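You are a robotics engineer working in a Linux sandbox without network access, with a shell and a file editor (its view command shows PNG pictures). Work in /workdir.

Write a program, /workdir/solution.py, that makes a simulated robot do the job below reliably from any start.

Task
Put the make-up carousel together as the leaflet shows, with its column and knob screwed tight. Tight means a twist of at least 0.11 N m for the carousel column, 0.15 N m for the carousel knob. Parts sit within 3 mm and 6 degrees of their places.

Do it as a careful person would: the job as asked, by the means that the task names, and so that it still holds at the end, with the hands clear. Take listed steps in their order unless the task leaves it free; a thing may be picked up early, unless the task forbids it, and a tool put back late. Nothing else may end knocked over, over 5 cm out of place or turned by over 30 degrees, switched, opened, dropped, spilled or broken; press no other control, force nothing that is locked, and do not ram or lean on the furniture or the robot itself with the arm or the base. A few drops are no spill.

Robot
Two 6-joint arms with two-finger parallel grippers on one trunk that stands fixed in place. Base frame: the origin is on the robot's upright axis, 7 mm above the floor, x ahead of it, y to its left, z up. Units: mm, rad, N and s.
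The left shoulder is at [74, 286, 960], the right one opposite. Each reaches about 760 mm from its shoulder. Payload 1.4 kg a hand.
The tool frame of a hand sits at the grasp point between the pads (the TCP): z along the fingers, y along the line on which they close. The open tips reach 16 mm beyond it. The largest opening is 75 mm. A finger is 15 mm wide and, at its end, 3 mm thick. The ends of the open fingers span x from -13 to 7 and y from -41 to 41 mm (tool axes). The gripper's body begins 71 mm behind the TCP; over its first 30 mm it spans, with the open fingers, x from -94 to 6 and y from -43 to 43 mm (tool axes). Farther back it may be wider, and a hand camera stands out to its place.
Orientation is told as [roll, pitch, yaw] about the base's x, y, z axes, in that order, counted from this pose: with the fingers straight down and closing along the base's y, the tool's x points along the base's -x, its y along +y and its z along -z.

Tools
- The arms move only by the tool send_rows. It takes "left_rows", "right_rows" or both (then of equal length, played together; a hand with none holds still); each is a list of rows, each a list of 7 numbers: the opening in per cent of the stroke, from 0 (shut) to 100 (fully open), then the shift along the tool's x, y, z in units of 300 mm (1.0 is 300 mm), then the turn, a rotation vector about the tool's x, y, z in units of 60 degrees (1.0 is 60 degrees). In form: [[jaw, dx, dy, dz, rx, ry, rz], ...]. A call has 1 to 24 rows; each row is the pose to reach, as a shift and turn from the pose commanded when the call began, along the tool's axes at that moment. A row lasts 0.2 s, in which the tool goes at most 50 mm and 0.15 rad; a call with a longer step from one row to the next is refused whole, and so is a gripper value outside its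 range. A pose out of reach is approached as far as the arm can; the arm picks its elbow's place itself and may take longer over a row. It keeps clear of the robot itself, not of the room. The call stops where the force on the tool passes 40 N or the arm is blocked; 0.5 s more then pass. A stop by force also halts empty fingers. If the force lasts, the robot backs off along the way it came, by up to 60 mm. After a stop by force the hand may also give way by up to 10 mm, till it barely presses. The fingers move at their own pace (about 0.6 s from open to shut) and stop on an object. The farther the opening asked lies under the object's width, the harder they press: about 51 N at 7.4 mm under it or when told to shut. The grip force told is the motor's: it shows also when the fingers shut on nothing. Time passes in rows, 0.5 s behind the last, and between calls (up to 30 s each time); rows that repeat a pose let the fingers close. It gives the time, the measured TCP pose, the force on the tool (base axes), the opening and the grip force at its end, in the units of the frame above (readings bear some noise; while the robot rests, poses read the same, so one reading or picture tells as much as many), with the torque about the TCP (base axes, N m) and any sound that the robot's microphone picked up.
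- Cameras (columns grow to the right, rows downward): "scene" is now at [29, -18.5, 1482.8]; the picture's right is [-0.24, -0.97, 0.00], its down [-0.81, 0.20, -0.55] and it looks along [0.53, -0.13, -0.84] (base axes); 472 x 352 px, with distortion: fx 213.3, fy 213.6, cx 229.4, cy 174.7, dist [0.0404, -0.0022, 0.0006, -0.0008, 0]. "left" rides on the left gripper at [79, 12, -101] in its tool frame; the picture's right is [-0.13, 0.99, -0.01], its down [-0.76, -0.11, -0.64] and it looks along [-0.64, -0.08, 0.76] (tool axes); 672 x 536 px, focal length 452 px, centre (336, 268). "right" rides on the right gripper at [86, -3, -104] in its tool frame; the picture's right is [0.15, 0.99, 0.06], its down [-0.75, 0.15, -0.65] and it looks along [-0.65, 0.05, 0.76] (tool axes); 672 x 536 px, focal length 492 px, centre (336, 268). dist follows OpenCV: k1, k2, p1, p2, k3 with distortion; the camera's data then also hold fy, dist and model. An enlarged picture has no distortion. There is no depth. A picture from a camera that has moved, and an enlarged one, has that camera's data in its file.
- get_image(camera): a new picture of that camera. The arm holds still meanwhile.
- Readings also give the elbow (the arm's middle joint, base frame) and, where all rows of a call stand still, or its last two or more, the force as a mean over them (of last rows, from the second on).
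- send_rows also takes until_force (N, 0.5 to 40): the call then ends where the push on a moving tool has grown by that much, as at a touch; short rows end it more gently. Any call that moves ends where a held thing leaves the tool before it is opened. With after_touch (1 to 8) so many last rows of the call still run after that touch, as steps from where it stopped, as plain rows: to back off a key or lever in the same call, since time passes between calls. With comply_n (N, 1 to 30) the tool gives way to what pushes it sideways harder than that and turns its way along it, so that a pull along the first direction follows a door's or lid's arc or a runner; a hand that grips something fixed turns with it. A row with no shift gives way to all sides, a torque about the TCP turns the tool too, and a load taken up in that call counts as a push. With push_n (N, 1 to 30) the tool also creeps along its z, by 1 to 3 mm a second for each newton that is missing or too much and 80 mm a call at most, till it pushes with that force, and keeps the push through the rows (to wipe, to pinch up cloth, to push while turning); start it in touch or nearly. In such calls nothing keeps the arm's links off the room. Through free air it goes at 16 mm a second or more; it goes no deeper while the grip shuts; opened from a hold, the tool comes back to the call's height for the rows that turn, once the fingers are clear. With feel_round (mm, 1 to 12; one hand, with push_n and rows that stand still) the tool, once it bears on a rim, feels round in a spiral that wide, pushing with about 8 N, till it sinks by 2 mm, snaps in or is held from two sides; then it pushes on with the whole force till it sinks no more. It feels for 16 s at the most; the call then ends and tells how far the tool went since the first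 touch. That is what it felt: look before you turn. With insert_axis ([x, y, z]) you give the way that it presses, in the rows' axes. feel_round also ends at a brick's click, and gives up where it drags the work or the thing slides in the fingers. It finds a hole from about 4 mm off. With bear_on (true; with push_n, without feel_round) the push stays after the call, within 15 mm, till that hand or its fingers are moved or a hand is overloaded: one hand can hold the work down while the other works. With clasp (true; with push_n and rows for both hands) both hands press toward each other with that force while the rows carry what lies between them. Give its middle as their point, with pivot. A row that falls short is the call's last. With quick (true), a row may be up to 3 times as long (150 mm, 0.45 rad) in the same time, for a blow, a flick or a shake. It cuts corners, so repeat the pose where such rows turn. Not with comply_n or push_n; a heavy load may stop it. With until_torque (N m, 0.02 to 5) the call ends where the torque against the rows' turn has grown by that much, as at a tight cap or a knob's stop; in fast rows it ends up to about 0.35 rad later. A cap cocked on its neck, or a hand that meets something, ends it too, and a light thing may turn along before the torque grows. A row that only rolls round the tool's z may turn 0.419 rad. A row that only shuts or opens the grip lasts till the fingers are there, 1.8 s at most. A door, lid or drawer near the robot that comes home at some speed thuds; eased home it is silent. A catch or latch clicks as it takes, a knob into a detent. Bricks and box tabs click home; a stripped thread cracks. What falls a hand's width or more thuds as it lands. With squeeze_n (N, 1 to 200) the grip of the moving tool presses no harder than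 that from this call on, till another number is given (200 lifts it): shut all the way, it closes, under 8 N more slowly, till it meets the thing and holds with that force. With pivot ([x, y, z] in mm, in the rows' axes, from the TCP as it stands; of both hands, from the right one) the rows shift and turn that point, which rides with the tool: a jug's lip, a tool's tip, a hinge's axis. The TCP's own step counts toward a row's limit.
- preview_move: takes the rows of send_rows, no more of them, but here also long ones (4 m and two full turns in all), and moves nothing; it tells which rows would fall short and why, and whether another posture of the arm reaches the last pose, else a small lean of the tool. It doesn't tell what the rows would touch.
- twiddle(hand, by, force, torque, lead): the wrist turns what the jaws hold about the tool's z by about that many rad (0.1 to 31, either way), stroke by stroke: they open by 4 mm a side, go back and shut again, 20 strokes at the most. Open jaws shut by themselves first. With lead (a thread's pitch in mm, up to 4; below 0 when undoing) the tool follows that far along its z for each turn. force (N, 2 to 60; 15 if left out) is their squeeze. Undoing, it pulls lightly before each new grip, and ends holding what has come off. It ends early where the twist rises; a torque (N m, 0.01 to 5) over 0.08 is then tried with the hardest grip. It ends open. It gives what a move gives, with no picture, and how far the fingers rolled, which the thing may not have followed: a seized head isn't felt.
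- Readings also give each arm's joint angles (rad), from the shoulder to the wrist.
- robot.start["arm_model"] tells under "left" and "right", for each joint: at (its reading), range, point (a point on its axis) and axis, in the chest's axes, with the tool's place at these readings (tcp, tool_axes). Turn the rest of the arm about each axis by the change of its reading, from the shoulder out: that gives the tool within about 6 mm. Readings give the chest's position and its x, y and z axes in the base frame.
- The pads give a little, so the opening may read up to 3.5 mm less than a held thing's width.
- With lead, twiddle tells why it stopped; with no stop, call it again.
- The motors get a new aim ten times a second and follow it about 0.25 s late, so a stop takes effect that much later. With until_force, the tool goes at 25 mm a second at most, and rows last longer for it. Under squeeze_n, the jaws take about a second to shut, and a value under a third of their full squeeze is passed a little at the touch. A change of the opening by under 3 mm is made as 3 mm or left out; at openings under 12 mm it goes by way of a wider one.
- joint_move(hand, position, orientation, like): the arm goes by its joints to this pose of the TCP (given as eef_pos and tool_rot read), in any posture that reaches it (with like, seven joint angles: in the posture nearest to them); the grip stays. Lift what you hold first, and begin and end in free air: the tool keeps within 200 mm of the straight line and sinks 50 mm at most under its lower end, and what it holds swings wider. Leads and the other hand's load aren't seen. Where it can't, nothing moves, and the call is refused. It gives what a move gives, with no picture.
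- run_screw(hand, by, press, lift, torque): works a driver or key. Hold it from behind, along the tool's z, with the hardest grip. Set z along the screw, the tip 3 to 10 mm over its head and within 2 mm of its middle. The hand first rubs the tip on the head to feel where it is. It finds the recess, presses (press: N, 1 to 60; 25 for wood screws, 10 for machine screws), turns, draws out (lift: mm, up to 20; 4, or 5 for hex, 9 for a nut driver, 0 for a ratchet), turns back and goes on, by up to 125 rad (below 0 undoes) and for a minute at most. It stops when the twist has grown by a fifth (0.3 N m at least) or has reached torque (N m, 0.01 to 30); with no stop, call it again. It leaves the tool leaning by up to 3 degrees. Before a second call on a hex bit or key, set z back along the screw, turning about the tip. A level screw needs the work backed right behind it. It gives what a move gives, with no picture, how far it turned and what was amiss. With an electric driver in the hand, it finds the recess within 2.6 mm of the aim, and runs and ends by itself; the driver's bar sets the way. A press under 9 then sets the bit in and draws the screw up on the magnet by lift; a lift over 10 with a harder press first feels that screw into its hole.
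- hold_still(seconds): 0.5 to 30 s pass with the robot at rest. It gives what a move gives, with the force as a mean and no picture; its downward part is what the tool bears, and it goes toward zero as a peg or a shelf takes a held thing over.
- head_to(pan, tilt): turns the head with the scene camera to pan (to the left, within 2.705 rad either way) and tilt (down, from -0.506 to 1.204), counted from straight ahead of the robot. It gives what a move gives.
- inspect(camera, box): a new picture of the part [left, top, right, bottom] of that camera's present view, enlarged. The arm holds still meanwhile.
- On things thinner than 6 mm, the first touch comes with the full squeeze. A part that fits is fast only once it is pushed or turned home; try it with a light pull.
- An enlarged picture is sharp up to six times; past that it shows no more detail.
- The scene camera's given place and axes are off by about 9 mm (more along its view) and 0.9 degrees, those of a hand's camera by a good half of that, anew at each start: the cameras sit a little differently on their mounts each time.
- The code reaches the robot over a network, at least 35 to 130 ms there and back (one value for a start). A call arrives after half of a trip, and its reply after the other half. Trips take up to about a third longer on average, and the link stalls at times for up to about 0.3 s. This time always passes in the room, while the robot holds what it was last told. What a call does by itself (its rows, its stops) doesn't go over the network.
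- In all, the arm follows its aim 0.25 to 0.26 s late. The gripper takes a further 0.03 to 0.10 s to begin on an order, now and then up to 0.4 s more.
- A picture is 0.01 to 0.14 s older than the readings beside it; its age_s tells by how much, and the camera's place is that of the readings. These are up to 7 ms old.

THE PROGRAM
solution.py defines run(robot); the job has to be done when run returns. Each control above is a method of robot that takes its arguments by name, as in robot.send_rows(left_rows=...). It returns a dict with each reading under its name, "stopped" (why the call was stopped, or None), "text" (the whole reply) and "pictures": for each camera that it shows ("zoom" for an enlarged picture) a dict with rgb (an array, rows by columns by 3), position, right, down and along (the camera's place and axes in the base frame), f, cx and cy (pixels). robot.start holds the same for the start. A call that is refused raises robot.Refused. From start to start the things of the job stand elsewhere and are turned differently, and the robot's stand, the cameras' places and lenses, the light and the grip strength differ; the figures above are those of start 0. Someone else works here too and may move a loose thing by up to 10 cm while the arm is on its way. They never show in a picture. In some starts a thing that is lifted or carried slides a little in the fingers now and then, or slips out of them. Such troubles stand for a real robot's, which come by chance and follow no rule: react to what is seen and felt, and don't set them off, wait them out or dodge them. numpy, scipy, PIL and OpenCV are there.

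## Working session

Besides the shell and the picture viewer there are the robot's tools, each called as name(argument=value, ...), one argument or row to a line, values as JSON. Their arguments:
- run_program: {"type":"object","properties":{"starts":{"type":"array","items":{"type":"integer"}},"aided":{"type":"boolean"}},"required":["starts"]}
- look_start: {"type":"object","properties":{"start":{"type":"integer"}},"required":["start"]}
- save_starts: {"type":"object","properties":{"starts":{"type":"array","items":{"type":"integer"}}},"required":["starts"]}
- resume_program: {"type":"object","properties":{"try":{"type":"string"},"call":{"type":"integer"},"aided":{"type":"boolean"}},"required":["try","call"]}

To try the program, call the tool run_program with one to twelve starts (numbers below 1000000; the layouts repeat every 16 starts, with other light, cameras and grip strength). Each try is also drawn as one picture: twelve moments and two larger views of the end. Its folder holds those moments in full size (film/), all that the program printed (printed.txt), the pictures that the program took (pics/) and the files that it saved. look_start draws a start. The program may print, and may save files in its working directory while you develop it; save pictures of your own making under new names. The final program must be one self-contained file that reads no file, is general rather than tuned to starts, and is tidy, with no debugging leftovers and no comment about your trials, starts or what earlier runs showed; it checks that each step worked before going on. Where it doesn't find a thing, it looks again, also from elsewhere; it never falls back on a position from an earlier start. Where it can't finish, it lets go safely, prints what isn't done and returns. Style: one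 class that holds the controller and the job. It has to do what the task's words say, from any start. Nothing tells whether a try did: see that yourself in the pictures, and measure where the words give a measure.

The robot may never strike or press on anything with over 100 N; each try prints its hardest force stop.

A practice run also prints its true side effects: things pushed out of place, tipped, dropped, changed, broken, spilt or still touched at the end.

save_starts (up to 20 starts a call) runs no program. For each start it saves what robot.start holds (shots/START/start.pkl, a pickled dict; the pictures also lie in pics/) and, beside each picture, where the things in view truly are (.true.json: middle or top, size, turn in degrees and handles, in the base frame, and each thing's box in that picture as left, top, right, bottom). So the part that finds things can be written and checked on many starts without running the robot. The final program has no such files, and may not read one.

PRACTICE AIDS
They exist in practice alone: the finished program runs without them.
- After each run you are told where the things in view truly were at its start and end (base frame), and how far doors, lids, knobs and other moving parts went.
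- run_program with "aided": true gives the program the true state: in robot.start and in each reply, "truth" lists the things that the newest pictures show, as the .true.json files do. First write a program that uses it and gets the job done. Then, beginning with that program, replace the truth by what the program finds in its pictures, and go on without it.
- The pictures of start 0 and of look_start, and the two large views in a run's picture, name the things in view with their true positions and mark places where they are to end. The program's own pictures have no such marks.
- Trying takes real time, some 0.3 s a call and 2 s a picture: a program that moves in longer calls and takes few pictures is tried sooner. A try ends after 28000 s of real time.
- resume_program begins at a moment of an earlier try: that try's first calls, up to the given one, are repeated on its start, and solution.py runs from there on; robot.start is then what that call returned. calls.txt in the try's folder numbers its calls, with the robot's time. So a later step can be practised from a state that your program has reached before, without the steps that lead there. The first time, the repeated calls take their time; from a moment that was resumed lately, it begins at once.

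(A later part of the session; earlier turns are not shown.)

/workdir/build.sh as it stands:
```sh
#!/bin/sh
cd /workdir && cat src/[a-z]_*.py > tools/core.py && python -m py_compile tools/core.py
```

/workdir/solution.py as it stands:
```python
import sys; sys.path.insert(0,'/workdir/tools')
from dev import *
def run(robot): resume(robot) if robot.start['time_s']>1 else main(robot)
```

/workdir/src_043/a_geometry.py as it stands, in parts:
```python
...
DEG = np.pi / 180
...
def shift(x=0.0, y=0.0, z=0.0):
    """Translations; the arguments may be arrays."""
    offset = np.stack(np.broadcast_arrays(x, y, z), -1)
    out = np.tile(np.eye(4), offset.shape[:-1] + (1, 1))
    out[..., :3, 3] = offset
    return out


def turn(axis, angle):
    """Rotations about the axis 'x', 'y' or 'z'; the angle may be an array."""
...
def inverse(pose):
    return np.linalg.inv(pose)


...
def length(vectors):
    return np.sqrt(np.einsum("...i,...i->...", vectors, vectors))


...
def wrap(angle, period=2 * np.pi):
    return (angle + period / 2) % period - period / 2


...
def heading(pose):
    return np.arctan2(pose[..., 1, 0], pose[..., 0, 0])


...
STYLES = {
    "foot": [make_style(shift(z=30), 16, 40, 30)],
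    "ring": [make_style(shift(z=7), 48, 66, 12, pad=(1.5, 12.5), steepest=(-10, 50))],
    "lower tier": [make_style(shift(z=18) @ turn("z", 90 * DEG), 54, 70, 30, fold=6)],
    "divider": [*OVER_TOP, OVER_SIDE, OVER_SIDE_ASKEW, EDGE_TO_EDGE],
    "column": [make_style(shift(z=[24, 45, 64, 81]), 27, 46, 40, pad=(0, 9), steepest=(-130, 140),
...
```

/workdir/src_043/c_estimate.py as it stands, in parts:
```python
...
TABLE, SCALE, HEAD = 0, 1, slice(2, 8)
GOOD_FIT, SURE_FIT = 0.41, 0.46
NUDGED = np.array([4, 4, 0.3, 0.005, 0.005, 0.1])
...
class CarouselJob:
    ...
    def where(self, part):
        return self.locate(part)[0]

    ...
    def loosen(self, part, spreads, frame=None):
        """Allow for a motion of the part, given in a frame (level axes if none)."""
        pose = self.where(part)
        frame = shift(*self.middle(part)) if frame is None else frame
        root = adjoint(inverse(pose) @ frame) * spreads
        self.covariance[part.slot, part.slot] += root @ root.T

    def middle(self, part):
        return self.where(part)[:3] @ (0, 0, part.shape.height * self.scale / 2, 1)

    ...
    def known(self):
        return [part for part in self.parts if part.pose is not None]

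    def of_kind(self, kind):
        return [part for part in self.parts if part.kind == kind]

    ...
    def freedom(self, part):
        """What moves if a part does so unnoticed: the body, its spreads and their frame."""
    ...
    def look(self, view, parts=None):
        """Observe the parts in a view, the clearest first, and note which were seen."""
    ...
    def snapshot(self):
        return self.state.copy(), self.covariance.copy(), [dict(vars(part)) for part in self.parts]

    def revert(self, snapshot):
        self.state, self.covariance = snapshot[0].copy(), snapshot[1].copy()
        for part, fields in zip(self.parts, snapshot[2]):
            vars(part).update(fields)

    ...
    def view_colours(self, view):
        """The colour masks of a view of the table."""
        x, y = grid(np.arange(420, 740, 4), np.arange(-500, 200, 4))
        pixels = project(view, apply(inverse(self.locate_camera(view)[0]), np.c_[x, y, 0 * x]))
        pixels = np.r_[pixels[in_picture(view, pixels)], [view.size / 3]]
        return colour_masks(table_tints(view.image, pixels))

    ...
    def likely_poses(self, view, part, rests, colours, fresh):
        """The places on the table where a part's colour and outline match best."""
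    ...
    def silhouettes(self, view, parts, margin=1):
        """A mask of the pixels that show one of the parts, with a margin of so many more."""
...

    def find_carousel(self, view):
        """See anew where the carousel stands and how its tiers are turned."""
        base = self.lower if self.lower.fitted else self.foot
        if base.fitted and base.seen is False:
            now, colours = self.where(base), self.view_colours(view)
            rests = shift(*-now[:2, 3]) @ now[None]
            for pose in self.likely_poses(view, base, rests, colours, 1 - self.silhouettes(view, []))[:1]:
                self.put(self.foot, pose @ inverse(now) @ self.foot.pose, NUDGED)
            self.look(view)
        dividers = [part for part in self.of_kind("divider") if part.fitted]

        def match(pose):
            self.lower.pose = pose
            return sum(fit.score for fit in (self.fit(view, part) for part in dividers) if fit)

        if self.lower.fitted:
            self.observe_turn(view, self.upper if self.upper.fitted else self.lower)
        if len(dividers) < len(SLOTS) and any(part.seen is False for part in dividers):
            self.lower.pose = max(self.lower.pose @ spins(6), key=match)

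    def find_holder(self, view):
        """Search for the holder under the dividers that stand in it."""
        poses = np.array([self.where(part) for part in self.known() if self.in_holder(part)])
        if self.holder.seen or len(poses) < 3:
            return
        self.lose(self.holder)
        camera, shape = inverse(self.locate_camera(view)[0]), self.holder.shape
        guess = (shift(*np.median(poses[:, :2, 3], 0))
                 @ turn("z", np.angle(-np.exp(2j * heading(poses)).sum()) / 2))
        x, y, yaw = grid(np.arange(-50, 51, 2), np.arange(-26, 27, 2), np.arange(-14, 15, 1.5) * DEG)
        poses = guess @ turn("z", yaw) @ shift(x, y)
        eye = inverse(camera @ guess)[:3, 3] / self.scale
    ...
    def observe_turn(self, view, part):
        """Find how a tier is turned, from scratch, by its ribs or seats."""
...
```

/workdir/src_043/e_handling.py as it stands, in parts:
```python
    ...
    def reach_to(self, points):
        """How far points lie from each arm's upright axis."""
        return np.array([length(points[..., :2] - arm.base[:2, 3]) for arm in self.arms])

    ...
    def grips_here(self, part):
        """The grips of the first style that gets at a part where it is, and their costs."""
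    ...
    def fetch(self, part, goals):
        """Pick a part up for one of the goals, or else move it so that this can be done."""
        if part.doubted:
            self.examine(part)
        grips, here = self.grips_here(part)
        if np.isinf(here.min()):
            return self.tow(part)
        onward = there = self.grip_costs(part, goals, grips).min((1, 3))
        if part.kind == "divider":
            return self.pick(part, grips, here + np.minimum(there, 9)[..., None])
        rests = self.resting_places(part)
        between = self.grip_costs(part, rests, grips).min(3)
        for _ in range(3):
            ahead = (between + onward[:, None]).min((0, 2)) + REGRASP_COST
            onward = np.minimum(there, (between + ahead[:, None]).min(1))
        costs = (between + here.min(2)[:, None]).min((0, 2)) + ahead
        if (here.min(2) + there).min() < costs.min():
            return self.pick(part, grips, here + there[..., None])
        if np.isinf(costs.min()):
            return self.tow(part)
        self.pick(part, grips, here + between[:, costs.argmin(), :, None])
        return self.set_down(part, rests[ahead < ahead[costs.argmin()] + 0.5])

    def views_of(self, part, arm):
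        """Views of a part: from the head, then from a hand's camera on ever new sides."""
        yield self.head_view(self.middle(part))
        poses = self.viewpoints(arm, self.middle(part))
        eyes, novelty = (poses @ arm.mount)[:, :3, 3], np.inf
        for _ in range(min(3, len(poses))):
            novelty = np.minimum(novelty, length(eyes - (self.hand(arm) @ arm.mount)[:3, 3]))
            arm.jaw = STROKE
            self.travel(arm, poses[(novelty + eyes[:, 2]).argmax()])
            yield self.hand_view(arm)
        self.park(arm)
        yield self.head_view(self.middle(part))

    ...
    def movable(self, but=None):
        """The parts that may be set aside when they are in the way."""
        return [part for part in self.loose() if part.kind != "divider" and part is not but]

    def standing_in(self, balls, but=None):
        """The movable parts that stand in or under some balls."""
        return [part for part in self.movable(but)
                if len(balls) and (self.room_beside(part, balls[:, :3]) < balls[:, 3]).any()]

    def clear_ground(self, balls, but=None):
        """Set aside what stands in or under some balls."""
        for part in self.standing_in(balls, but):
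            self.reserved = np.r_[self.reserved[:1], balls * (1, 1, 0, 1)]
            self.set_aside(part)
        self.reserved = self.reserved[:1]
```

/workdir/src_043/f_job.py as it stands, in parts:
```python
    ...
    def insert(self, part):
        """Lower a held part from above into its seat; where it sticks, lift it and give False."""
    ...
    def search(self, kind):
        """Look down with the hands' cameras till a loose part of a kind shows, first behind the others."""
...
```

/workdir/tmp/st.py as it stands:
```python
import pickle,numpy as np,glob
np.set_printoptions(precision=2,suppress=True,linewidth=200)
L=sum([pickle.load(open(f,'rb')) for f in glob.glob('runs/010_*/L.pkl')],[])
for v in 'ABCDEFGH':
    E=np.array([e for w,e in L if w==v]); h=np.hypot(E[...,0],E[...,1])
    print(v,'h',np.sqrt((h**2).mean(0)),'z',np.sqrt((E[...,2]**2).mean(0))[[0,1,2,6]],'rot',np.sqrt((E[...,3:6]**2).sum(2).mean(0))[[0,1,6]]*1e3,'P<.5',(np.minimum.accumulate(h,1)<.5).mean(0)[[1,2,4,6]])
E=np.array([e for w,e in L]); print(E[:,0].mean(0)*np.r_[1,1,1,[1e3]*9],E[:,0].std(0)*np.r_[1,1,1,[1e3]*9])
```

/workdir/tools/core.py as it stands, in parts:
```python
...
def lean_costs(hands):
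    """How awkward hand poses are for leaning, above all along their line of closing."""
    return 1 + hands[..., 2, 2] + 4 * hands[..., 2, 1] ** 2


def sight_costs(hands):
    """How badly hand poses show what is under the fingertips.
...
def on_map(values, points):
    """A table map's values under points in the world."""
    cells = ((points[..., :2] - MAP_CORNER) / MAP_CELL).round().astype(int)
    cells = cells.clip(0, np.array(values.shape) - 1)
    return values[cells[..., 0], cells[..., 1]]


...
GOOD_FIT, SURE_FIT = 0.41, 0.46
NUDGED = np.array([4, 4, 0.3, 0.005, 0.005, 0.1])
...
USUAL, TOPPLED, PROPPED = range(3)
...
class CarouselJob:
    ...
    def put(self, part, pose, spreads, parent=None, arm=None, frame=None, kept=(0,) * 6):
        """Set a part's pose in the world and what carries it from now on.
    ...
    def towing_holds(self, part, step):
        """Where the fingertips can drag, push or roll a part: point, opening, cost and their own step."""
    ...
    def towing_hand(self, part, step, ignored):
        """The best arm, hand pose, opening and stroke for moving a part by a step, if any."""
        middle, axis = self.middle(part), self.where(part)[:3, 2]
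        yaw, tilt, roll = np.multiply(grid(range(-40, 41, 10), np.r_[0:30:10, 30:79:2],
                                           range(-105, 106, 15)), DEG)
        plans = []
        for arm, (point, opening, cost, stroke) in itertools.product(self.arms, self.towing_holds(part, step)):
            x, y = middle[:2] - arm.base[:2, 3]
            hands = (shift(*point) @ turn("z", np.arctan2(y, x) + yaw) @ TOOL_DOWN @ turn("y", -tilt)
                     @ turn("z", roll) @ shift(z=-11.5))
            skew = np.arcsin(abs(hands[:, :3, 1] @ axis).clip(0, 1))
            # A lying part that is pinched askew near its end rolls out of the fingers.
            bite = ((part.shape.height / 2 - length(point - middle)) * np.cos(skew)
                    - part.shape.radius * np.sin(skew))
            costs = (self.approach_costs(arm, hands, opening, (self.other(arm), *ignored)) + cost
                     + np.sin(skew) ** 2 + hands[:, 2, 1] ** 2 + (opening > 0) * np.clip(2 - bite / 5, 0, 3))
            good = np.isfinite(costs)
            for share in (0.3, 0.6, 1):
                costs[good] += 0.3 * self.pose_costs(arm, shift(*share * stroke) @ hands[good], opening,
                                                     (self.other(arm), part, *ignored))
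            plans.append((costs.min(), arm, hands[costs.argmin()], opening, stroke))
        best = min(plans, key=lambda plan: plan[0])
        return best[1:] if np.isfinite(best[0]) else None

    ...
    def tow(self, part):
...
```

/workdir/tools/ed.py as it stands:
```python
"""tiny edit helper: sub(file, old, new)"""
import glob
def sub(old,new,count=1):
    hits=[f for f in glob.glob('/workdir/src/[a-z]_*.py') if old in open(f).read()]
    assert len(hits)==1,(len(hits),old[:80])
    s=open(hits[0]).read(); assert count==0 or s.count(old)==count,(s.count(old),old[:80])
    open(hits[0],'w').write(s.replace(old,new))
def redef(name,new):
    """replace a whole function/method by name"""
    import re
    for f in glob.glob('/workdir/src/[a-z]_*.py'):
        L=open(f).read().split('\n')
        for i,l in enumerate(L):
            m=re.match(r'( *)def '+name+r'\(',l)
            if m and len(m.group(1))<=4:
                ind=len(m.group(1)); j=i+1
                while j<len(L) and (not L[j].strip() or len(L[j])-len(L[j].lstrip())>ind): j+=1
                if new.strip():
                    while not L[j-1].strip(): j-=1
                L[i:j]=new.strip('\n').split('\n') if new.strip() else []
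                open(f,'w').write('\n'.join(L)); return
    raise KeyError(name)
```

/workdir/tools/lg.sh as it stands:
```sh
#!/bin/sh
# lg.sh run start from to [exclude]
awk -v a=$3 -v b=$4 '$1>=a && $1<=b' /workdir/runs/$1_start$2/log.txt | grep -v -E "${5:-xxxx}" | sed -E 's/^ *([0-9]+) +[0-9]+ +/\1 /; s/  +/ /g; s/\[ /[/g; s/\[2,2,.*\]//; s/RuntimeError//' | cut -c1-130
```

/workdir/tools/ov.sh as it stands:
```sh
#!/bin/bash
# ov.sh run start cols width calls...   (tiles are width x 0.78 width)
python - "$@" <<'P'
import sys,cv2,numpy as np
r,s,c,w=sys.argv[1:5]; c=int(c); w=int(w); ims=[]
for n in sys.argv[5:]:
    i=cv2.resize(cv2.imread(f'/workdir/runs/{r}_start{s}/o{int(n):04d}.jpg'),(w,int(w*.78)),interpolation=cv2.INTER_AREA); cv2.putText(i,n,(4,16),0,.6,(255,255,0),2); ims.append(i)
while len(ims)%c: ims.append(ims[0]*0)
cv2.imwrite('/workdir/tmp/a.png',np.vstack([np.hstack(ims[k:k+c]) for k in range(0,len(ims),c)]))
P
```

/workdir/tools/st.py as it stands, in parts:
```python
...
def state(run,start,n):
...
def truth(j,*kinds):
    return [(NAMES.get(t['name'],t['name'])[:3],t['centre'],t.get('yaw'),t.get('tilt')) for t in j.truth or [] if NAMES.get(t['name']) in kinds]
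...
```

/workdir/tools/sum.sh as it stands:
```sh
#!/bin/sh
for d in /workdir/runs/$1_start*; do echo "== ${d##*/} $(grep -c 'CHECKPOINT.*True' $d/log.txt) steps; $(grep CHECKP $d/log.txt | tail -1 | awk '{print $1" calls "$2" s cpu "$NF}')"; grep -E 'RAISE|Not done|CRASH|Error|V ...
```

```bash
cd /workdir && cat > tmp/m1.py <<'E'
import sys,re; sys.path.insert(0,'/workdir/tools')
from st import *
from multiprocessing import Pool
def one(a):
    run,s,n,kind,grip,nxt=a
    vs=sorted(int(f[-8:-4]) for f in glob.glob(f'/workdir/runs/{run:03d}_start{s}/v*.pkl'))
    m=[x for x in vs if x>n][0]
    j,v=state(run,s,m); j.mishaps=0
    for p in j.parts: p.style=STYLES.get(p.kind,[0])[0]
    p=j.of_kind(kind)[0]
    if p.pose is None: return f'{run} {s} {n} none'
    here=j.grips_here(p)[1].min(); out=[]
    for o in sorted(j.movable(p),key=lambda o:length(j.middle(o)-j.middle(p)))[:3]:
        pose,o.pose=o.pose,None; c=j.grips_here(p)[1].min(); o.pose=pose
        out.append(f'{o.kind[:3]}{length(j.middle(o)-j.middle(p)):.0f}:{c:.1f}')
    return f'{run} {s} {n} {kind[:3]} reach {j.reach_to(j.middle(p)).min():.0f} axis {length((j.middle(p)-j.middle(j.foot))[:2]):.0f} here {here:.1f} {" ".join(out)} | open {grip} -> {nxt}'
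A=[]
for f in sorted(glob.glob('/workdir/runs/0[34][23789]_start*/log.txt')):
    run,s=map(int,re.findall(r'(\d+)_start(\d+)',f)[0])
    if run<37: continue
    L=open(f).read().split('\n')
    for k,l in enumerate(L):
        m=re.search(r' tow (knob|column)',l)
        if m:
            kind=m.group(1)
            rf=next((x for x in L[k:k+60] if 'reach_for' in x and kind in x),'?').split()[-1]
            sv=next((i for i in range(k,len(L)) if 'survey' in L[i]),k)
            nxt=re.findall(kind[:3]+r'\S*',L[sv+1])
            A.append((run,s,int(l.split()[0]),kind,rf,nxt))
for r in Pool(2).imap(one,A): print(r)
E
timeout 570 python tmp/m1.py 2>&1 | cut -c1-170; sed -n 495,558p src/a_geometry.py
```

```text
37 1000 705 kno reach 648 axis 244 here inf cup92:inf cup383:inf cup455:inf | open 33 -> []
37 1000 772 kno reach 562 axis 166 here inf cup174:inf cup412:inf cup469:inf | open 36 -> []
37 1000 861 kno reach 653 axis 258 here inf cup113:inf cup419:inf cup492:inf | open 36 -> []
37 1003 564 col reach 727 axis 259 here inf cup160:inf upp226:inf cup319:inf | open 42 -> ['col64(19.0,2d)']
37 1008 708 kno reach 456 axis 133 here inf cup61:0.6 cup237:inf cup382:inf | open 62 -> ['kno65(8.4,13d)']
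37 1027 412 col reach 702 axis 295 here inf cup268:inf kno314:inf upp323:inf | open 42 -> ['col58(12.0,12d)']
37 1064 676 kno reach 645 axis 245 here inf cup91:inf cup381:inf cup453:inf | open 36 -> []
38 1017 682 kno reach 435 axis 101 here inf cup178:inf cup227:inf cup295:inf | open 36 -> ['kno60(8.6,3d)']
38 1018 643 kno reach 695 axis 289 here inf cup355:inf cup368:inf cup398:inf | open 36 -> ['kno64(46.1,3d)']
38 1019 445 col reach 738 axis 254 here inf cup161:inf upp227:inf cup320:inf | open 42 -> ['col68(14.5,21d)']
38 1019 465 col reach 720 axis 249 here inf cup186:inf upp194:inf cup330:inf | open 42 -> ['col69(13.5,12d)']
38 1056 671 kno reach 458 axis 131 here inf cup61:inf cup238:inf cup370:inf | open 36 -> ['kno66(8.6,2d)']
38 1061 680 kno reach 519 axis 139 here inf cup226:inf cup279:inf cup322:inf | open 33 -> ['kno67(13.0,1d)']
39 101 746 kno reach 526 axis 136 here inf cup227:inf cup279:inf cup322:inf | open 33 -> ['kno70(17.2,4d)']
39 1019 492 col reach 738 axis 252 here inf cup160:inf upp227:inf cup319:inf | open 42 -> ['col72(13.2,17d)']
39 1019 511 col reach 716 axis 240 here inf cup175:inf upp199:1.1 cup319:inf | open 42 -> ['col72(10.8,2d)']
39 104 644 kno reach 646 axis 249 here inf cup91:inf cup381:inf cup454:inf | open 33 -> []
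39 106 710 kno reach 710 axis 294 here inf cup354:inf cup370:inf cup397:inf | open 36 -> ['kno74(4.2,4d)']
39 107 444 col reach 728 axis 260 here inf cup160:inf upp227:inf cup319:inf | open 62 -> ['col!22']
39 107 467 none
39 107 483 col reach 750 axis 282 here inf cup171:inf upp237:inf cup337:inf | open 42 -> ['col!21']
39 107 512 none
39 107 528 none
39 107 544 none
39 107 560 none
39 107 576 none
42 112 674 kno reach 471 axis 132 here inf cup61:0.7 cup242:inf cup389:inf | open 36 -> ['kno67(13.3,2d)']
42 113 756 kno reach 539 axis 197 here inf cup48:0.1 cup524:inf cup671:inf | open 62 -> ['kno!37']
42 115 489 col reach 691 axis 293 here inf cup267:inf kno313:inf upp323:inf | open 18 -> ['col59(23.7,7d)']
42 123 433 col reach 737 axis 249 here inf cup160:inf upp227:inf cup319:inf | open 0 -> ['col69(8.3,5d)']
43 128 695 kno reach 462 axis 142 here inf cup62:0.4 cup238:inf cup402:inf | open 0 -> ['kno67(11.3,13d)']
43 128 717 kno reach 475 axis 166 here inf cup53:0.0 cup215:inf cup420:inf | open 25 -> ['kno!16']
43 130 745 kno reach 475 axis 97 here inf cup147:inf cup259:inf cup272:inf | open 36 -> ['kno59(1.8,22d)']
43 130 762 kno reach 472 axis 103 here inf cup147:inf cup264:inf cup278:inf | open 25 -> ['kno60(18.8,4d)']
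43 131 398 col reach 689 axis 292 here inf cup269:inf kno314:inf upp324:inf | open 18 -> ['col52(17.1,7d)']
43 131 422 col reach 608 axis 243 here inf cup186:inf kno234:inf cup336:inf | open 18 -> ['col56(5.5,3d)']
43 136 674 kno reach 650 axis 242 here inf cup95:inf cup381:inf cup382:inf | open 33 -> ['kno68']
43 136 692 kno reach 649 axis 241 here inf cup91:inf cup381:inf cup381:inf | open 0 -> ['kno64(12.7,33d)']
43 138 652 kno reach 699 axis 289 here inf cup355:inf cup370:inf cup398:inf | open 36 -> ['kno71(6.3,3d)']
# it, how high over its seat a part meets what guides it, and how far it is screwed down.
PLACES = {
    "ring": Record(on="foot", seats=shift(z=[14]), mouth=34, thread=0),
    "lower tier": Record(on="foot", seats=shift(z=[24.5]) @ turn("z", SIDEWAYS), mouth=23, thread=0),
    "divider": Record(on="lower tier", seats=SLOTS, mouth=24, thread=0),
    "column": Record(on="lower tier", seats=shift(z=[36]), mouth=12, thread=5),
    "upper tier": Record(on="lower tier", seats=shift(z=120) @ spins(12)[[1, 3]], mouth=24, thread=0),
    "knob": Record(on="lower tier", seats=shift(z=[130]), mouth=14, thread=7.5),
    "cup": Record(on="upper tier", seats=SEATS, mouth=9, thread=0),
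}


def make_style(contacts, width, opening, squeeze, pad=(-1.5, 10), fold=24, steepest=(-30, 50),
               costs=0, rolls=(0,)):
    """A style of gripping a part.

    The pad's point (tool x and z) comes to one of the contacts, whose y axis is
    the line of closing, turned in fold ways round the part. The hand may lean
    about that line within the steepest tilts, in degrees. The costs rank the
    contacts. With a roll, the hand comes askew to a plate and swings it into line.
    """
    tilts = np.arange(steepest[0], steepest[1] + 1, 10) * DEG
    return Record(contacts=np.reshape(contacts, (-1, 1, 4, 4)), costs=np.reshape(costs, (-1, 1)),
                  width=width, opening=opening, squeeze=squeeze, spins=spins(fold),
                  rolls=turn("x", np.radians(rolls)),
                  hands=TOOL_DOWN @ turn("y", -tilts) @ shift(-pad[0], 0, -pad[1]))


# Grips on a divider: over its top edge, over another edge, or from edge to edge.
OVER_TOP = [make_style(shift([0, -20, 20], 0, 38), 3, 12.5, 20, fold=2, costs=(0, 0.6, 0.6)),
            make_style(shift([0, -26, 26], 0, 43), 3, 9, 20, fold=2, costs=(0, 0.6, 0.6)),
            make_style(shift([0, -20, 20], 0, 41), 3, 25, 20, fold=2, costs=(0, 0.6, 0.6),
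                       rolls=(0, -33, 33))]
OVER_SIDE = make_style([shift(z=25) @ turn("y", angle * DEG) @ shift([-15, 0, 15], 0, half - 9)
                        for angle, half in ((90, 35), (180, 25))], 3, 15, 20, fold=2)
OVER_SIDE_ASKEW = Record(**{**vars(OVER_SIDE), "opening": 25, "rolls": OVER_TOP[-1].rolls})
EDGE_TO_EDGE = make_style(shift([0, -12, 12], 0, 25)[:, None] @ turn("x", 90 * DEG) @ spins(2), 50, 62,
                          15, pad=(4.9, 15.5), fold=2, steepest=(0, 50), costs=(0, 0, 1, 1, 1, 1))


# For each part, the styles of gripping it in the order in which they are tried.
STYLES = {
    "foot": [make_style(shift(z=30), 16, 40, 30)],
    "ring": [make_style(shift(z=7), 48, 66, 12, pad=(1.5, 12.5), steepest=(-10, 50))],
    "lower tier": [make_style(shift(z=18) @ turn("z", 90 * DEG), 54, 70, 30, fold=6)],
    "divider": [*OVER_TOP, OVER_SIDE, OVER_SIDE_ASKEW, EDGE_TO_EDGE],
    "column": [make_style(shift(z=[24, 45, 64, 81]), 27, 46, 40, pad=(0, 9), steepest=(-130, 140),
                         costs=(0.1, 0, 0, 0.3))],
    "upper tier": [make_style(spins(24)[4:9, None] @ shift(0, 72.5, 14) @ spins(2), 3, 18, 40,
                             pad=(0, 10), fold=3)],
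    "knob": [make_style(shift(z=30), 27, 46, 40, pad=(0, 9), steepest=(-130, 140))],
    "cup": [make_style(shift(z=45), 40, 58, 8, steepest=(-130, 140))],
}
# Where the fingertips can drag a part along its x axis, and how far they open to get there.
TOWS = {
    "ring": [(0, 0, 13, 0)],
    "lower tier": [(60, 0, 14, 0)],
    "upper tier": [(x, y, 12, 0) for x in (36, 48) for y in (-16, 0, 16)],
    "column": [(0, 0, 24, 70), (0, 0, 12, 62), (0, 0, 6, 42), (0, 0, 98, 18)],
    "knob": [(0, 0, 23, 62), (0, 0, 32, 36), (0, 0, 5, 33), (0, 0, 13, 25)],
    "cup": [(0, 0, 30, 74), (0, 0, 50, 60), (0, 0, 10, 60)],
}
# Where along its axis flat fingers can roll a lying part under them, and the cost of that.
ROLLS = {"column": [(20, 2), (42, 1.9), (66, 2)], "knob": [(30, 4.5)], "cup": [(30, 4.5)]}
```

```bash
cd /workdir && cat > tmp/m2.py <<'E'
import sys,re; sys.path.insert(0,'/workdir/tools')
from st import *
from multiprocessing import Pool
def one(a):
    run,s,n=a
    j,v=state(run,s,n); j.mishaps=0
    if v.size[0]<1000: return None
    t=truth(j,'lower tier')
    j.look(v); h0=heading(j.where(j.lower)); u0=wrap(heading(j.where(j.upper))-h0,60*DEG)
    s0=[p.seen for p in j.of_kind('divider')]
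    j.observe_turn(v,j.lower); j.observe_turn(v,j.upper); h1=heading(j.where(j.lower)); u1=wrap(heading(j.where(j.upper))-h1,60*DEG)
    j.look(v); s1=[p.seen for p in j.of_kind('divider')]
    f=lambda s:''.join({True:'+',False:'-',None:''}[x] for x in s)
    return f'{run}:{s} d{wrap(h1-h0,60*DEG)/DEG:.0f} u{(u0/DEG)%60-30:.0f}>{(u1/DEG)%60-30:.0f} {f(s0)}>{f(s1)}'
A=[]
for f in sorted(glob.glob('/workdir/runs/0[34][23789]_start*/log.txt')):
    run,s=map(int,re.findall(r'(\d+)_start(\d+)',f)[0])
    if run<37: continue
    L=open(f).read().split('\n')
    k=next((i for i,l in enumerate(L) if 'check_work' in l),None)
    if k: A.append((run,s,int(next(l for l in L[k:] if 'look H' in l).split()[0])))
print('; '.join(filter(None,Pool(2).imap(one,A))))
E
timeout 570 python tmp/m2.py 2>&1 | tail -5; grep -h -A4 "check_work" runs/0{37,38,39,42,43}_start*/log.txt | grep -c check_seat
```

```text
37:1000 d-0 u-3>-3 +++>+++; 37:1031 d0 u-0>-0 +++>+++; 37:1060 d1 u1>-7 ++>++; 37:1064 d-0 u-0>-0 +++>+++; 38:1005 d0 u-1>-1 +++>+++; 38:1012 d0 u-0>9 ++>++; 38:1014 d0 u-1>-1 ++>++; 38:1017 d-0 u0>0 +++>+++; 38:1018 d-0 u0>0 ++>++; 38:1019 d0 u0>-0 +++>+++; 38:1022 d0 u-0>5 +++>+-+; 38:1056 d-0 u1>1 +++>+++; 38:1061 d0 u-0>-1 +++>+++; 38:1079 d-0 u0>0 +++>+++; 39:101 d0 u-0>-7 ++->+++; 39:1010 d0 u1>1 +++>+++; 39:1019 d-0 u0>0 ++>++; 39:102 d0 u0>0 ++>++; 39:103 d-0 u-1>-0 +++>+++; 39:1039 d-0 u-0>5 +++>+++; 39:104 d-0 u0>1 +++>+++; 39:105 d0 u-0>-0 ++>++; 39:106 d0 u-0>-0 +++>+++; 39:108 d-0 u0>0 +++>+++; 42:109 d0 u-1>-4 +++>+++; 42:111 d-0 u0>0 +++>+++; 42:112 d0 u-2>-2 +++>+++; 42:113 d-0 u-1>-1 +++>+++; 42:114 d-0 u2>2 ++->++-; 42:115 d1 u0>-1 ++>++; 42:116 d-0 u-0>0 ++>++; 42:117 d0 u0>0 +++>++-; 42:118 d0 u-0>-0 ++>++; 42:119 d-0 u-0>-1 +++>+++; 42:123 d0 u-1>-8 +++>+++; 43:110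 d0 u-1>-1 -+>++; 43:124 d0 u0>0 +++>+++; 43:125 d0 u-0>-0 +++>+++; 43:126 d0 u-0>5 -++>-+; 43:127 d-0 u0>1 +++>+++; 43:129 d-0 u-1>-1 +++>+++; 43:130 d-0 u-0>-0 +++>+++; 43:131 d-0 u0>0 +++>+++; 43:136 d-0 u0>-3 +++>+++; 43:137 d-0 u0>0 +++>+++; 43:138 d0 u-0>-1 ++>++
4
```

```bash
cd /workdir && cat > tmp/ed1.py <<'E'
import sys; sys.path.insert(0,'/workdir/tools')
from ed import *
redef('find_carousel','''    def find_carousel(self, view):
        """See anew where the carousel stands and how its tiers are turned."""
        base = self.lower if self.lower.fitted else self.foot
        if base.fitted and base.seen is False:
            now, colours = self.where(base), self.view_colours(view)
            rests = shift(*-now[:2, 3]) @ now[None]
            for pose in self.likely_poses(view, base, rests, colours, 1 - self.silhouettes(view, []))[:1]:
                self.put(self.foot, pose @ inverse(now) @ self.foot.pose, NUDGED)
            self.look(view)
        for tier, kind in ((self.lower, "divider"), (self.upper, "cup")):
            if tier.fitted:
                self.find_turn(view, tier, [part for part in self.of_kind(kind) if part.fitted])

    def find_turn(self, view, tier, parts):
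        """See anew how a tier is turned: by its marks while they lie open, and by the parts on it."""
        def match(pose):
            tier.pose = pose
            return sum((fit.score - 0.2) * np.sqrt(len(fit.edges))
                       for fit in (self.fit(view, part) for part in parts) if fit)

        covered = self.upper.fitted and len(parts) > 0
        if not covered:
            self.observe_turn(view, tier)
        seen = [part.seen for part in parts]
        if seen.count(False) > covered * seen.count(True) / 2:
            period = 360 / len(parts) if len(parts) == tier.shape.fold else 360
            angles = wrap(np.arange(0, period, 5 if covered else 60), period)
            self.loosen(tier, (0, 0, 0, 0, 0, 0.03 * covered))
            tier.pose = max(tier.pose @ turn("z", angles * DEG), key=match)
            self.look(view, [part for part in self.known() if part.fitted])
''')
sub('''        if np.isinf(here.min()):
            return self.tow(part)''','''        if np.isinf(here.min()):
            return self.make_way(part)''')
sub('''    def views_of(self, part, arm):''','''    def make_way(self, part):
        """Set aside what crowds a part that the hands don't get at; or else tow the part."""
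        ground = np.r_[self.middle(part), 55][None]
        crowd = self.standing_in(ground, part)
        if crowd and all(np.isfinite(self.grips_here(other)[1].min()) for other in crowd):
            self.clear_ground(ground, part)
        else:
            self.tow(part)

    def views_of(self, part, arm):''')
E
python tmp/ed1.py && ./build.sh && grep -n "def wrap" -A3 src/a_geometry.py && cat > tmp/m3.py <<'E'
import sys,re; sys.path.insert(0,'/workdir/tools')
from st import *
from multiprocessing import Pool
def one(a):
    run,s,n=a; out=f'{run}:{s}'; bad=False
    for d in (0,[8,-17,28,100,-47][s%5]):
        j,v=state(run,s,n); j.mishaps=0
        if v.size[0]<1000: return None
        snap=j.snapshot(); j.look(v); h0=heading(j.where(j.lower)); u0=heading(j.where(j.upper)); j.revert(snap)
        j.lower.pose=j.lower.pose@turn('z',d*DEG); t=time.time()
        j.look(v); j.find_carousel(v)
        e=wrap(heading(j.where(j.lower))-h0,60*DEG)/DEG, wrap(heading(j.where(j.upper))-u0,120*DEG)/DEG
        f=lambda k:''.join({True:'+',False:'-',None:''}[p.seen] for p in j.of_kind(k))
        out+=f' [{d}] {e[0]:.0f} {e[1]:.0f} {f("divider")}/{f("cup")} {time.time()-t:.0f}s'
        bad|=max(map(abs,e))>2 or '-' in f('divider')+f('cup')
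    return out if bad else '.'
A=[]
for f in sorted(glob.glob('/workdir/runs/0[34][23789]_start*/log.txt')):
    run,s=map(int,re.findall(r'(\d+)_start(\d+)',f)[0])
    if run<37: continue
    L=open(f).read().split('\n')
    k=next((i for i,l in enumerate(L) if 'check_work' in l),None)
    if k: A.append((run,s,int(next(l for l in L[k:] if 'look H' in l).split()[0])))
print('; '.join(filter(None,Pool(2).imap(one,A))))
E
timeout 570 python tmp/m3.py 2>&1 | tail -5
```

```text
60:def wrap(angle, period=2 * np.pi):
61-    return (angle + period / 2) % period - period / 2
62-
63-
.; .; .; .; .; .; .; .; .; .; .; .; .; .; 39:101 [0] -0 -0 ++-/+++ 0s [-17] 0 0 ++-/+++ 2s; .; .; .; .; .; .; .; .; .; .; .; .; .; 42:114 [0] -0 -0 ++-/+++ 0s [-47] -1 0 -++/+++ 4s; .; .; .; .; .; .; .; .; .; 43:126 [0] 0 -0 -+/+++ 2s [-17] 0 -0 -+/+++ 2s; .; .; .; .; .; .; .
```

```bash
cd /workdir && for f in runs/0{37,38,39,42,43}_start*/log.txt; do awk '/CHECKPOINT lay_on \(.upper tier/{on=1} on && /look H/ && /low/ && /hol/' $f | grep -o "div![0-9]*" | tr -d 'div!' | tr '\n' ' ' | sed "s|^\(.\)|$(echo $f | cut -d/ -f2 | sed 's/_start/:/') \1|;s/$/; /"; done; echo; grep -h -A8 "check_work" runs/039_start101/log.txt runs/042_start114/log.txt runs/043_start110/log.txt| grep "look H\|sits" | cut -c1-130
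```

```text
039:101 37 38 39 ; 042:110 39 41 ; 042:114 40 ; 043:126 36 40 39 34 31 17 40 26 14 25 29 39 48 25 51 38 27 ; 
1140 1462   look H  low71 div62 div54 div42 upp68 kno71 cup75 cup82 cup80 hol54
 966 1291   look H  low68 div65 div50 div!40 upp65 kno66 cup83 cup84 cup87 hol56
 967 1291   look H  low70 div56 div55 div48 upp61 kno77 cup84 cup88
 967 1291   offset sits [-0.5 -0.2 -0.8  0.2  0.1  0.2]
1164 1563   look H  low69 div43 div65 div46 upp65 kno68 cup82 cup85 cup80 hol54
```

```bash
cd /workdir && cat > tmp/ed1.py <<'E'
import sys; sys.path.insert(0,'/workdir/tools')
from ed import *
sub('''GOOD_FIT, SURE_FIT = 0.41, 0.46''','''FAINT_FIT, GOOD_FIT, SURE_FIT = 0.35, 0.41, 0.46''')
sub('''            return None
        body, spreads, frame = self.freedom(part)''','''            return None
        shaded = part.kind == "divider" and self.upper.fitted
        if shaded and FAINT_FIT < fit.score < GOOD_FIT:
            return None
        body, spreads, frame = self.freedom(part)''')
E
python tmp/ed1.py && ./build.sh && timeout 570 python tmp/m3.py 2>&1 | tail -5; printf "/workdir/runs/043_start128/cp695.pkl\n" > tmp/resume.txt; sh tools/lg.sh 043 125 520 532 | cut -c1-170 | head -24; sh tools/lg.sh 043 129 268 277 | cut -c1-170 | head -20
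```

```text
.; .; .; .; .; .; .; .; .; .; .; .; .; .; .; .; .; .; .; .; .; .; .; .; .; .; .; .; .; .; .; .; .; .; .; .; .; .; 43:126 [0] 0 -0 -+/+++ 2s [-17] -0 -0 +/+++ 1s; .; .; .; .; .; .; .
521 look H low71 div59 div77 div62 div66 div63 col65 cup74
521 reach_for left lower tier [44.6 77.2 47.9] 19 [6.5 65. ]
523 look l 2.2 foo48(0.7,4d) low49 div61 div54 div57 div53 col57 upp60 cup73
525 settled 0 [0. -0.9 1.6] 0.7d lag [-1. 0. -4.] room 0.46
526 look l 0.6 foo44 low52 div70 div58 div63 div68 col59 cup77
528 settled 1 [10.4 2.3 4.4] 1.9d lag [-21. -4. -17.] room 0.50
528 RAISE ("the fingers don't get to the lower tier")
528 PRINT Trouble: the fingers don't get to the lower tier.
528 recover
528 withdraw left
531 survey
269 look l 0.3 low69 kno70 cup72
269 reach_for left lower tier [-45.1 52.8 24. ] 0
271 look l 0.6 low71
272 jaw 0.0 40.5
273 settled 0 [-0.5 -0.8 2.7] 0.1d lag [0. 0. -4.] room 0.42
274 look l 0.3 low68
276 settled 1 [4.1 -1.9 8.9] 0.8d lag [-8. 3. -24.] room 0.41
276 RAISE ("the fingers don't get to the lower tier")
276 PRINT Trouble: the fingers don't get to the lower tier.
276 recover
276 withdraw left
```

resume_program(
  try="043_start128",
  call=695,
  aided=true,
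)

```text
start 128: the program ran to its end; ended at 1504 s after 411 calls; force stops 0; side effects: none; picture: runs/044_start128/film.png
truly, at the start (base frame, mm): carousel foot middle [601.0, -100.0, 759.0], turned -175.0 degrees; ball ring middle [451.0, -197.0, 739.0], turned 116.0 degrees; lower carousel tier middle [639.0, 126.0, 759.0], turned 135.0 degrees; carousel divider middle [396.0, -267.0, 769.0], turned 165.0 degrees; carousel divider middle [401.0, -326.0, 769.0], turned 161.0 degrees; carousel divider middle [392.0, -351.0, 769.0], turned 167.0 degrees; carousel divider middle [390.0, -373.0, 769.0], turned 159.0 degrees; carousel divider middle [375.0, -421.0, 769.0], turned 167.0 degrees; carousel divider middle [368.0, -445.0, 769.0], turned 158.0 degrees; upper carousel tier middle [632.0, -409.0, 744.0], turned -130.0 degrees; brush cup middle [476.0, -48.0, 765.0], turned -19.0 degrees; brush cup middle [422.0, 77.0, 765.0], turned -4.0 degrees; brush cup middle [440.0, 255.0, 765.0], turned -122.0 degrees; carousel column middle [598.0, -259.0, 749.0], turned -162.0 degrees; carousel knob middle [423.0, 18.0, 748.0], turned 19.0 degrees; pink gift box right front ear middle [362.0, -744.0, 735.0], turned to -0.0 degrees (shut 90.0, open 0.0)
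truly, at the end (base frame, mm): lower carousel tier middle [433.0, -124.0, 786.0], turned 147.0 degrees; carousel divider middle [383.0, -92.0, 791.0], turned 147.0 degrees; carousel divider middle [436.0, -65.0, 791.0], turned -93.0 degrees; carousel divider middle [381.0, -151.0, 791.0], turned -153.0 degrees; carousel divider middle [430.0, -183.0, 791.0], turned -93.0 degrees; upper carousel tier middle [433.0, -124.0, 901.0], turned -93.0 degrees; brush cup middle [484.0, -127.0, 926.0], turned -6.0 degrees; brush cup middle [406.0, -166.0, 926.0], turned 61.0 degrees; brush cup middle [410.0, -80.0, 926.0], turned -122.0 degrees; carousel knob middle [433.0, -124.0, 923.0], turned -11.0 degrees; pink gift box right front ear middle [362.0, -744.0, 735.0], turned to -0.0 degrees (shut 90.0, open 0.0); boxed mascara middle [450.0, -611.0, 743.0], turned -6.0 degrees; divider holder middle [388.0, -367.0, 745.0], turned -103.0 degrees; bamboo tray middle [447.0, 643.0, 749.0], turned -51.0 degrees; pink gift box inner wall middle [479.0, -698.0, 735.0], turned to -0.0 degrees (shut 90.0, open 0.0); pink gift box right side middle [351.0, -851.0, 735.0], turned to 0.0 degrees (shut 90.0, open 0.0)
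truly, parts that move: pink gift box right front ear turns from 90 (shut) to 0 (open) degrees: -0 at the start, -0 to -0 on the way, -0 at the end; pink gift box inner wall turns from 90 (shut) to 0 (open) degrees: -0 at the start, -0 to -0 on the way, -0 at the end; pink gift box right side turns from 90 (shut) to 0 (open) degrees: 0 at the start, 0 to 0 on the way, 0 at the end
```

```bash
cd /workdir && sh tools/sum.sh 044 150 | cut -c1-170; grep "set_aside\| tow \|lay_on\| screw" runs/044_start128/log.txt | grep -v CHECK | cut -c1-80 | head; cp -r src src_044; bash tools/ov.sh 043 125 2 600 523 526 >/dev/null; cp tmp/a.png tmp/b.png;  bash tools/ov.sh 043 129 2 600 271 274; python -c "
import cv2,numpy as np
cv2.imwrite('/workdir/tmp/a.png',np.vstack([cv2.imread('/workdir/tmp/b.png'),cv2.imread('/workdir/tmp/a.png')]))"; grep -h "don't get to" runs/0{37,38,39,42,43}_start*/log.txt | grep PRINT | sed 's/.*get to//' | sort | uniq -c
```

```text
== 044_start128 6 steps; 1106 calls 1503 s cpu 37
 695  918 lay_on knob
 695  918   set_aside cup
 818 1078 screw knob
 992 1368 lay_on cup
1024 1407 lay_on cup
1056 1452 lay_on cup
      2  the cup.
      2  the knob.
      2  the lower tier.
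      1  the upper tier.
```

View /workdir/tmp/a.png

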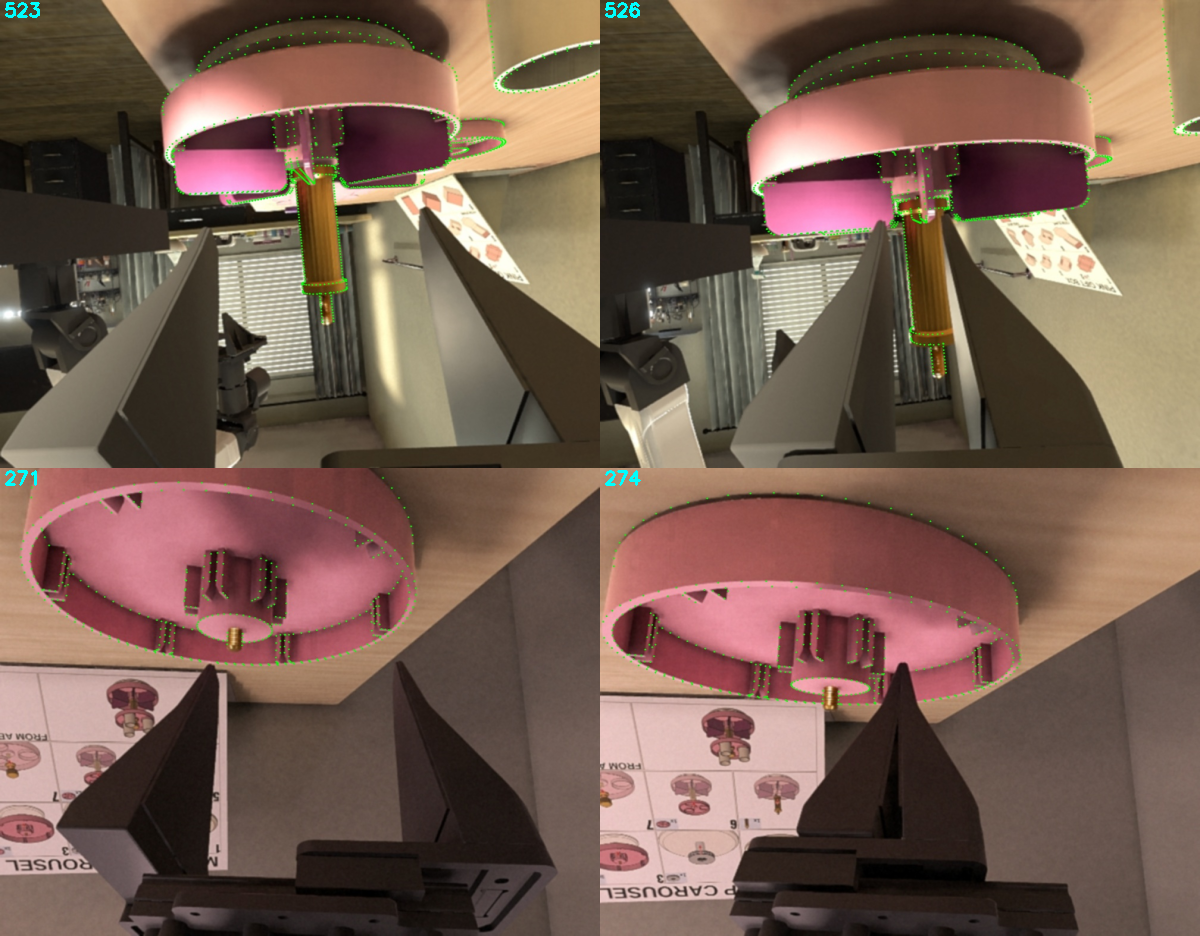

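```bash
cd /workdir && ./build.sh && (python -m pyflakes tools/core.py 2>&1 | head -5); awk 'length>110' tools/core.py | cut -c1-130; echo ---; grep -n -i "open(\|imwrite\|pickle\|truth\|debug\|trial\|earlier run\|start [0-9]\|print(" tools/core.py | cut -c1-140; echo ---; python - <<'E'
import ast,re
s=open('/workdir/tools/core.py').read(); t=ast.parse(s)
names=[n.name for n in ast.walk(t) if isinstance(n,(ast.FunctionDef,ast.ClassDef))]
for n in t.body:
    if isinstance(n,ast.Assign):
        names+=[x.id for tg in n.targets for x in ast.walk(tg) if isinstance(x,ast.Name)]
print('unused',[n for n in names if len(re.findall(r'\b'+n+r'\b',s))<2], 'classes',[n.name for n in ast.walk(t) if isinstance(n,ast.ClassDef)], len(s.split('\n')))
E
sed -n 1,32p tools/core.py; grep -h "^ *# " tools/core.py | grep -v -- "-----" | sed 's/^ *//' | head -48 | cut -c1-120
```

```text
python3.13: No module named pyflakes
            near &= (on_map(self.table_room, spots) > -40 * self.mishaps) & (self.reach_to(spots).min(0) < 790)
        return sum(kind == part.kind and length(point - self.middle(part)) < 25 for kind, point in self.mistakes)
        part.doubted = way != USUAL or doubts > 0 or (self.prepared and (plate or fit.score < SURE_FIT + 0.12))
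        return lean_costs(hands) + sight_costs(hands) * (part.shape.colour == "gold") * (poses[..., 2, 3] > 40)
        for arm, (point, opening, cost, stroke) in itertools.product(self.arms, self.towing_holds(part, step)):
---
1277:                trial = shift(x + dx[near], y + dy[near]) @ rest
1278:                points = apply(camera @ trial, coloured_points(part.shape, eye)[:20] * self.scale)
1280:                match = edge_match(view, edges * self.scale, camera @ trial, 1.5)
1283:                poses.append(trial[best])
2650:                print(f"Trouble: {trouble}.")
2675:        print(f"Not done: {left}." if left else "The carousel is built.")
---
unused ['__init__'] classes ['CarouselJob'] 2680
"""Put the make-up carousel together with two soft arms and three cameras.

One Kalman filter holds the errors of the arms and cameras, the table's height,
the parts' scale and every part's pose. It is fed by fitting the parts' outlines
to the edges in the pictures. Grips and paths are chosen by reach and clearance.

Lengths are in mm, angles in rad. Poses are 4x4 matrices; twists are
(shift, turn). The world frame is the base frame raised to the table top.
"""
import contextlib
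import itertools
from types import SimpleNamespace as Record

import cv2
import numpy as np
from scipy.spatial.distance import cdist
from scipy.spatial.transform import Rotation

DEG = np.pi / 180
UP = np.array([0.0, 0.0, 1.0])


# ---------------------------------------------------------------- rigid motions

def shift(x=0.0, y=0.0, z=0.0):
    """Translations; the arguments may be arrays."""
    offset = np.stack(np.broadcast_arrays(x, y, z), -1)
    out = np.tile(np.eye(4), offset.shape[:-1] + (1, 1))
    out[..., :3, 3] = offset
    return out


# A finger's outline in the hand camera: tool axes, y counted from its pad.
# Spread of each joint's reading error, by term: offset, gain, sine and cosine of
# twice the angle, sag for each N m, and play.
# Spread of the errors in the arm's build: (joint, twist component, spread).
# Spread of the twist by which the whole arm seems to be set off. Near full stretch
# only so much of it shows as this change of the elbow's angle can make up.
# Spread of the tool's twist that these errors leave unexplained.
# The first joint's offset already stands for the full turn about the upright axis.
# The lower tier's heading at which a divider points to either side, where a hand can hold it.
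# The parts that go on the foot, in the leaflet's order: what carries them, their seats on
# it, how high over its seat a part meets what guides it, and how far it is screwed down.
# Grips on a divider: over its top edge, over another edge, or from edge to edge.
# For each part, the styles of gripping it in the order in which they are tried.
# Where the fingertips can drag a part along its x axis, and how far they open to get there.
# Where along its axis flat fingers can roll a lying part under them, and the cost of that.
# A strong light bleaches the table, which then shows its colour only where it is shaded.
# Under lights of different colours the table's tint drifts from place to place.
# A strong light turns the rim of a divider pink.
# A bright patch of the table's tint is a thing if its edges are sharp, and light if they are soft.
# The ways in which a loose part may rest: as it was laid out, on another side, or on another part.
# The detours that are tried first, as changes of the joints midway, early and late on a way.
# What the error model leaves over is new at every posture.
# Seen edge on, a plate tells little of how it lies within its own plane.
# A false first match makes the others fail, so then another part goes first.
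# Only its stud tells one end of the column from the other.
# Each mishap makes it likelier that things are done another way.
# Fingers that slide round a fitted part are told as having lost it.
# A lying part that is pinched askew near its end rolls out of the fingers.
# Shutting slowly spares the holder a jolt, which would topple the other dividers.
# A grip that doesn't serve the goals should leave the top free for the next.
# A divider comes down clear of the hub, then finds its slot by leaning on it.
# Circling would only spin the tier under a divider.
# A part that is down on a pin is in place, though it hides what it has pushed along.
```

```bash
cd /workdir; cat > tmp/ed1.py <<'E'
import sys; sys.path.insert(0,'/workdir/tools')
from ed import *
sub('''            near &= (on_map(self.table_room, spots) > -40 * self.mishaps) & (self.reach_to(spots).min(0) < 790)
''','''            near &= on_map(self.table_room, spots) > -40 * self.mishaps
            near &= self.reach_to(spots).min(0) < 790
''')
sub('''        return sum(kind == part.kind and length(point - self.middle(part)) < 25 for kind, point in self.mistakes)
''','''        return sum(kind == part.kind and length(point - self.middle(part)) < 25
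                   for kind, point in self.mistakes)
''')
sub('''        part.doubted = way != USUAL or doubts > 0 or (self.prepared and (plate or fit.score < SURE_FIT + 0.12))
''','''        unclear = plate or fit.score < SURE_FIT + 0.12
        part.doubted = way != USUAL or doubts > 0 or (self.prepared and unclear)
''')
sub('''        return lean_costs(hands) + sight_costs(hands) * (part.shape.colour == "gold") * (poses[..., 2, 3] > 40)
''','''        onto_stud = (part.shape.colour == "gold") & (poses[..., 2, 3] > 40)
        return lean_costs(hands) + sight_costs(hands) * onto_stud
''')
sub('''        plans = []
        for arm, (point, opening, cost, stroke) in itertools.product(self.arms, self.towing_holds(part, step)):
''','''        holds, plans = self.towing_holds(part, step), []
        for arm, (point, opening, cost, stroke) in itertools.product(self.arms, holds):
''')
sub('''trial = shift(x + dx[near]''','''placed = shift(x + dx[near]''')
sub('''camera @ trial''','''camera @ placed''',2)
sub('''trial[best]''','''placed[best]''')
E
python tmp/ed1.py && ./build.sh && python tools/t6.py 43:126 43:128 && rm -rf src_044 && cp -r src src_044 && cp tools/core.py solution.py && md5sum solution.py; ls shots | wc -l; ls runs/043_start124/pics | head -12
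```

```text
43:126 7s lost [] off []
43:128 7s lost [] off []
3330c3676e415c9f989d761f2581f2d4  solution.py
100
000_left.json
000_left.png
000_right.json
000_right.png
000_scene.json
000_scene.png
005_zoom.json
005_zoom.png
006_zoom.json
006_zoom.png
007_zoom.json
007_zoom.png
```

```bash
cd /workdir && cat > tmp/m4.py <<'E'
import sys,re; sys.path.insert(0,'/workdir/tools')
from st import *
T=[]
for run,s in [(43,128),(43,129),(43,130),(43,131),(42,116),(42,117),(42,118),(42,119),(43,136),(43,137),(43,138),(42,123),(43,124),(43,125),(43,126),(43,127)]:
    n=sorted(int(f[-8:-4]) for f in glob.glob(f'/workdir/runs/{run:03d}_start{s}/v*.pkl'))[0]
    j,v=state(run,s,n); im=np.uint8(v.image)
    g=cv2.cvtColor(im,cv2.COLOR_RGB2GRAY); e=cv2.blur(np.float32(cv2.morphologyEx(g,cv2.MORPH_BLACKHAT,np.ones((5,5)))>25),(330,100))[50,200:-200]
    x=200+e.argmax(); T.append(im[:200,x-180:x+180,::-1])
cv2.imwrite('/workdir/tmp/a.png',np.vstack([np.hstack(T[k:k+4]) for k in range(0,16,4)]))
E
python tmp/m4.py
```

```text
(no output)
```

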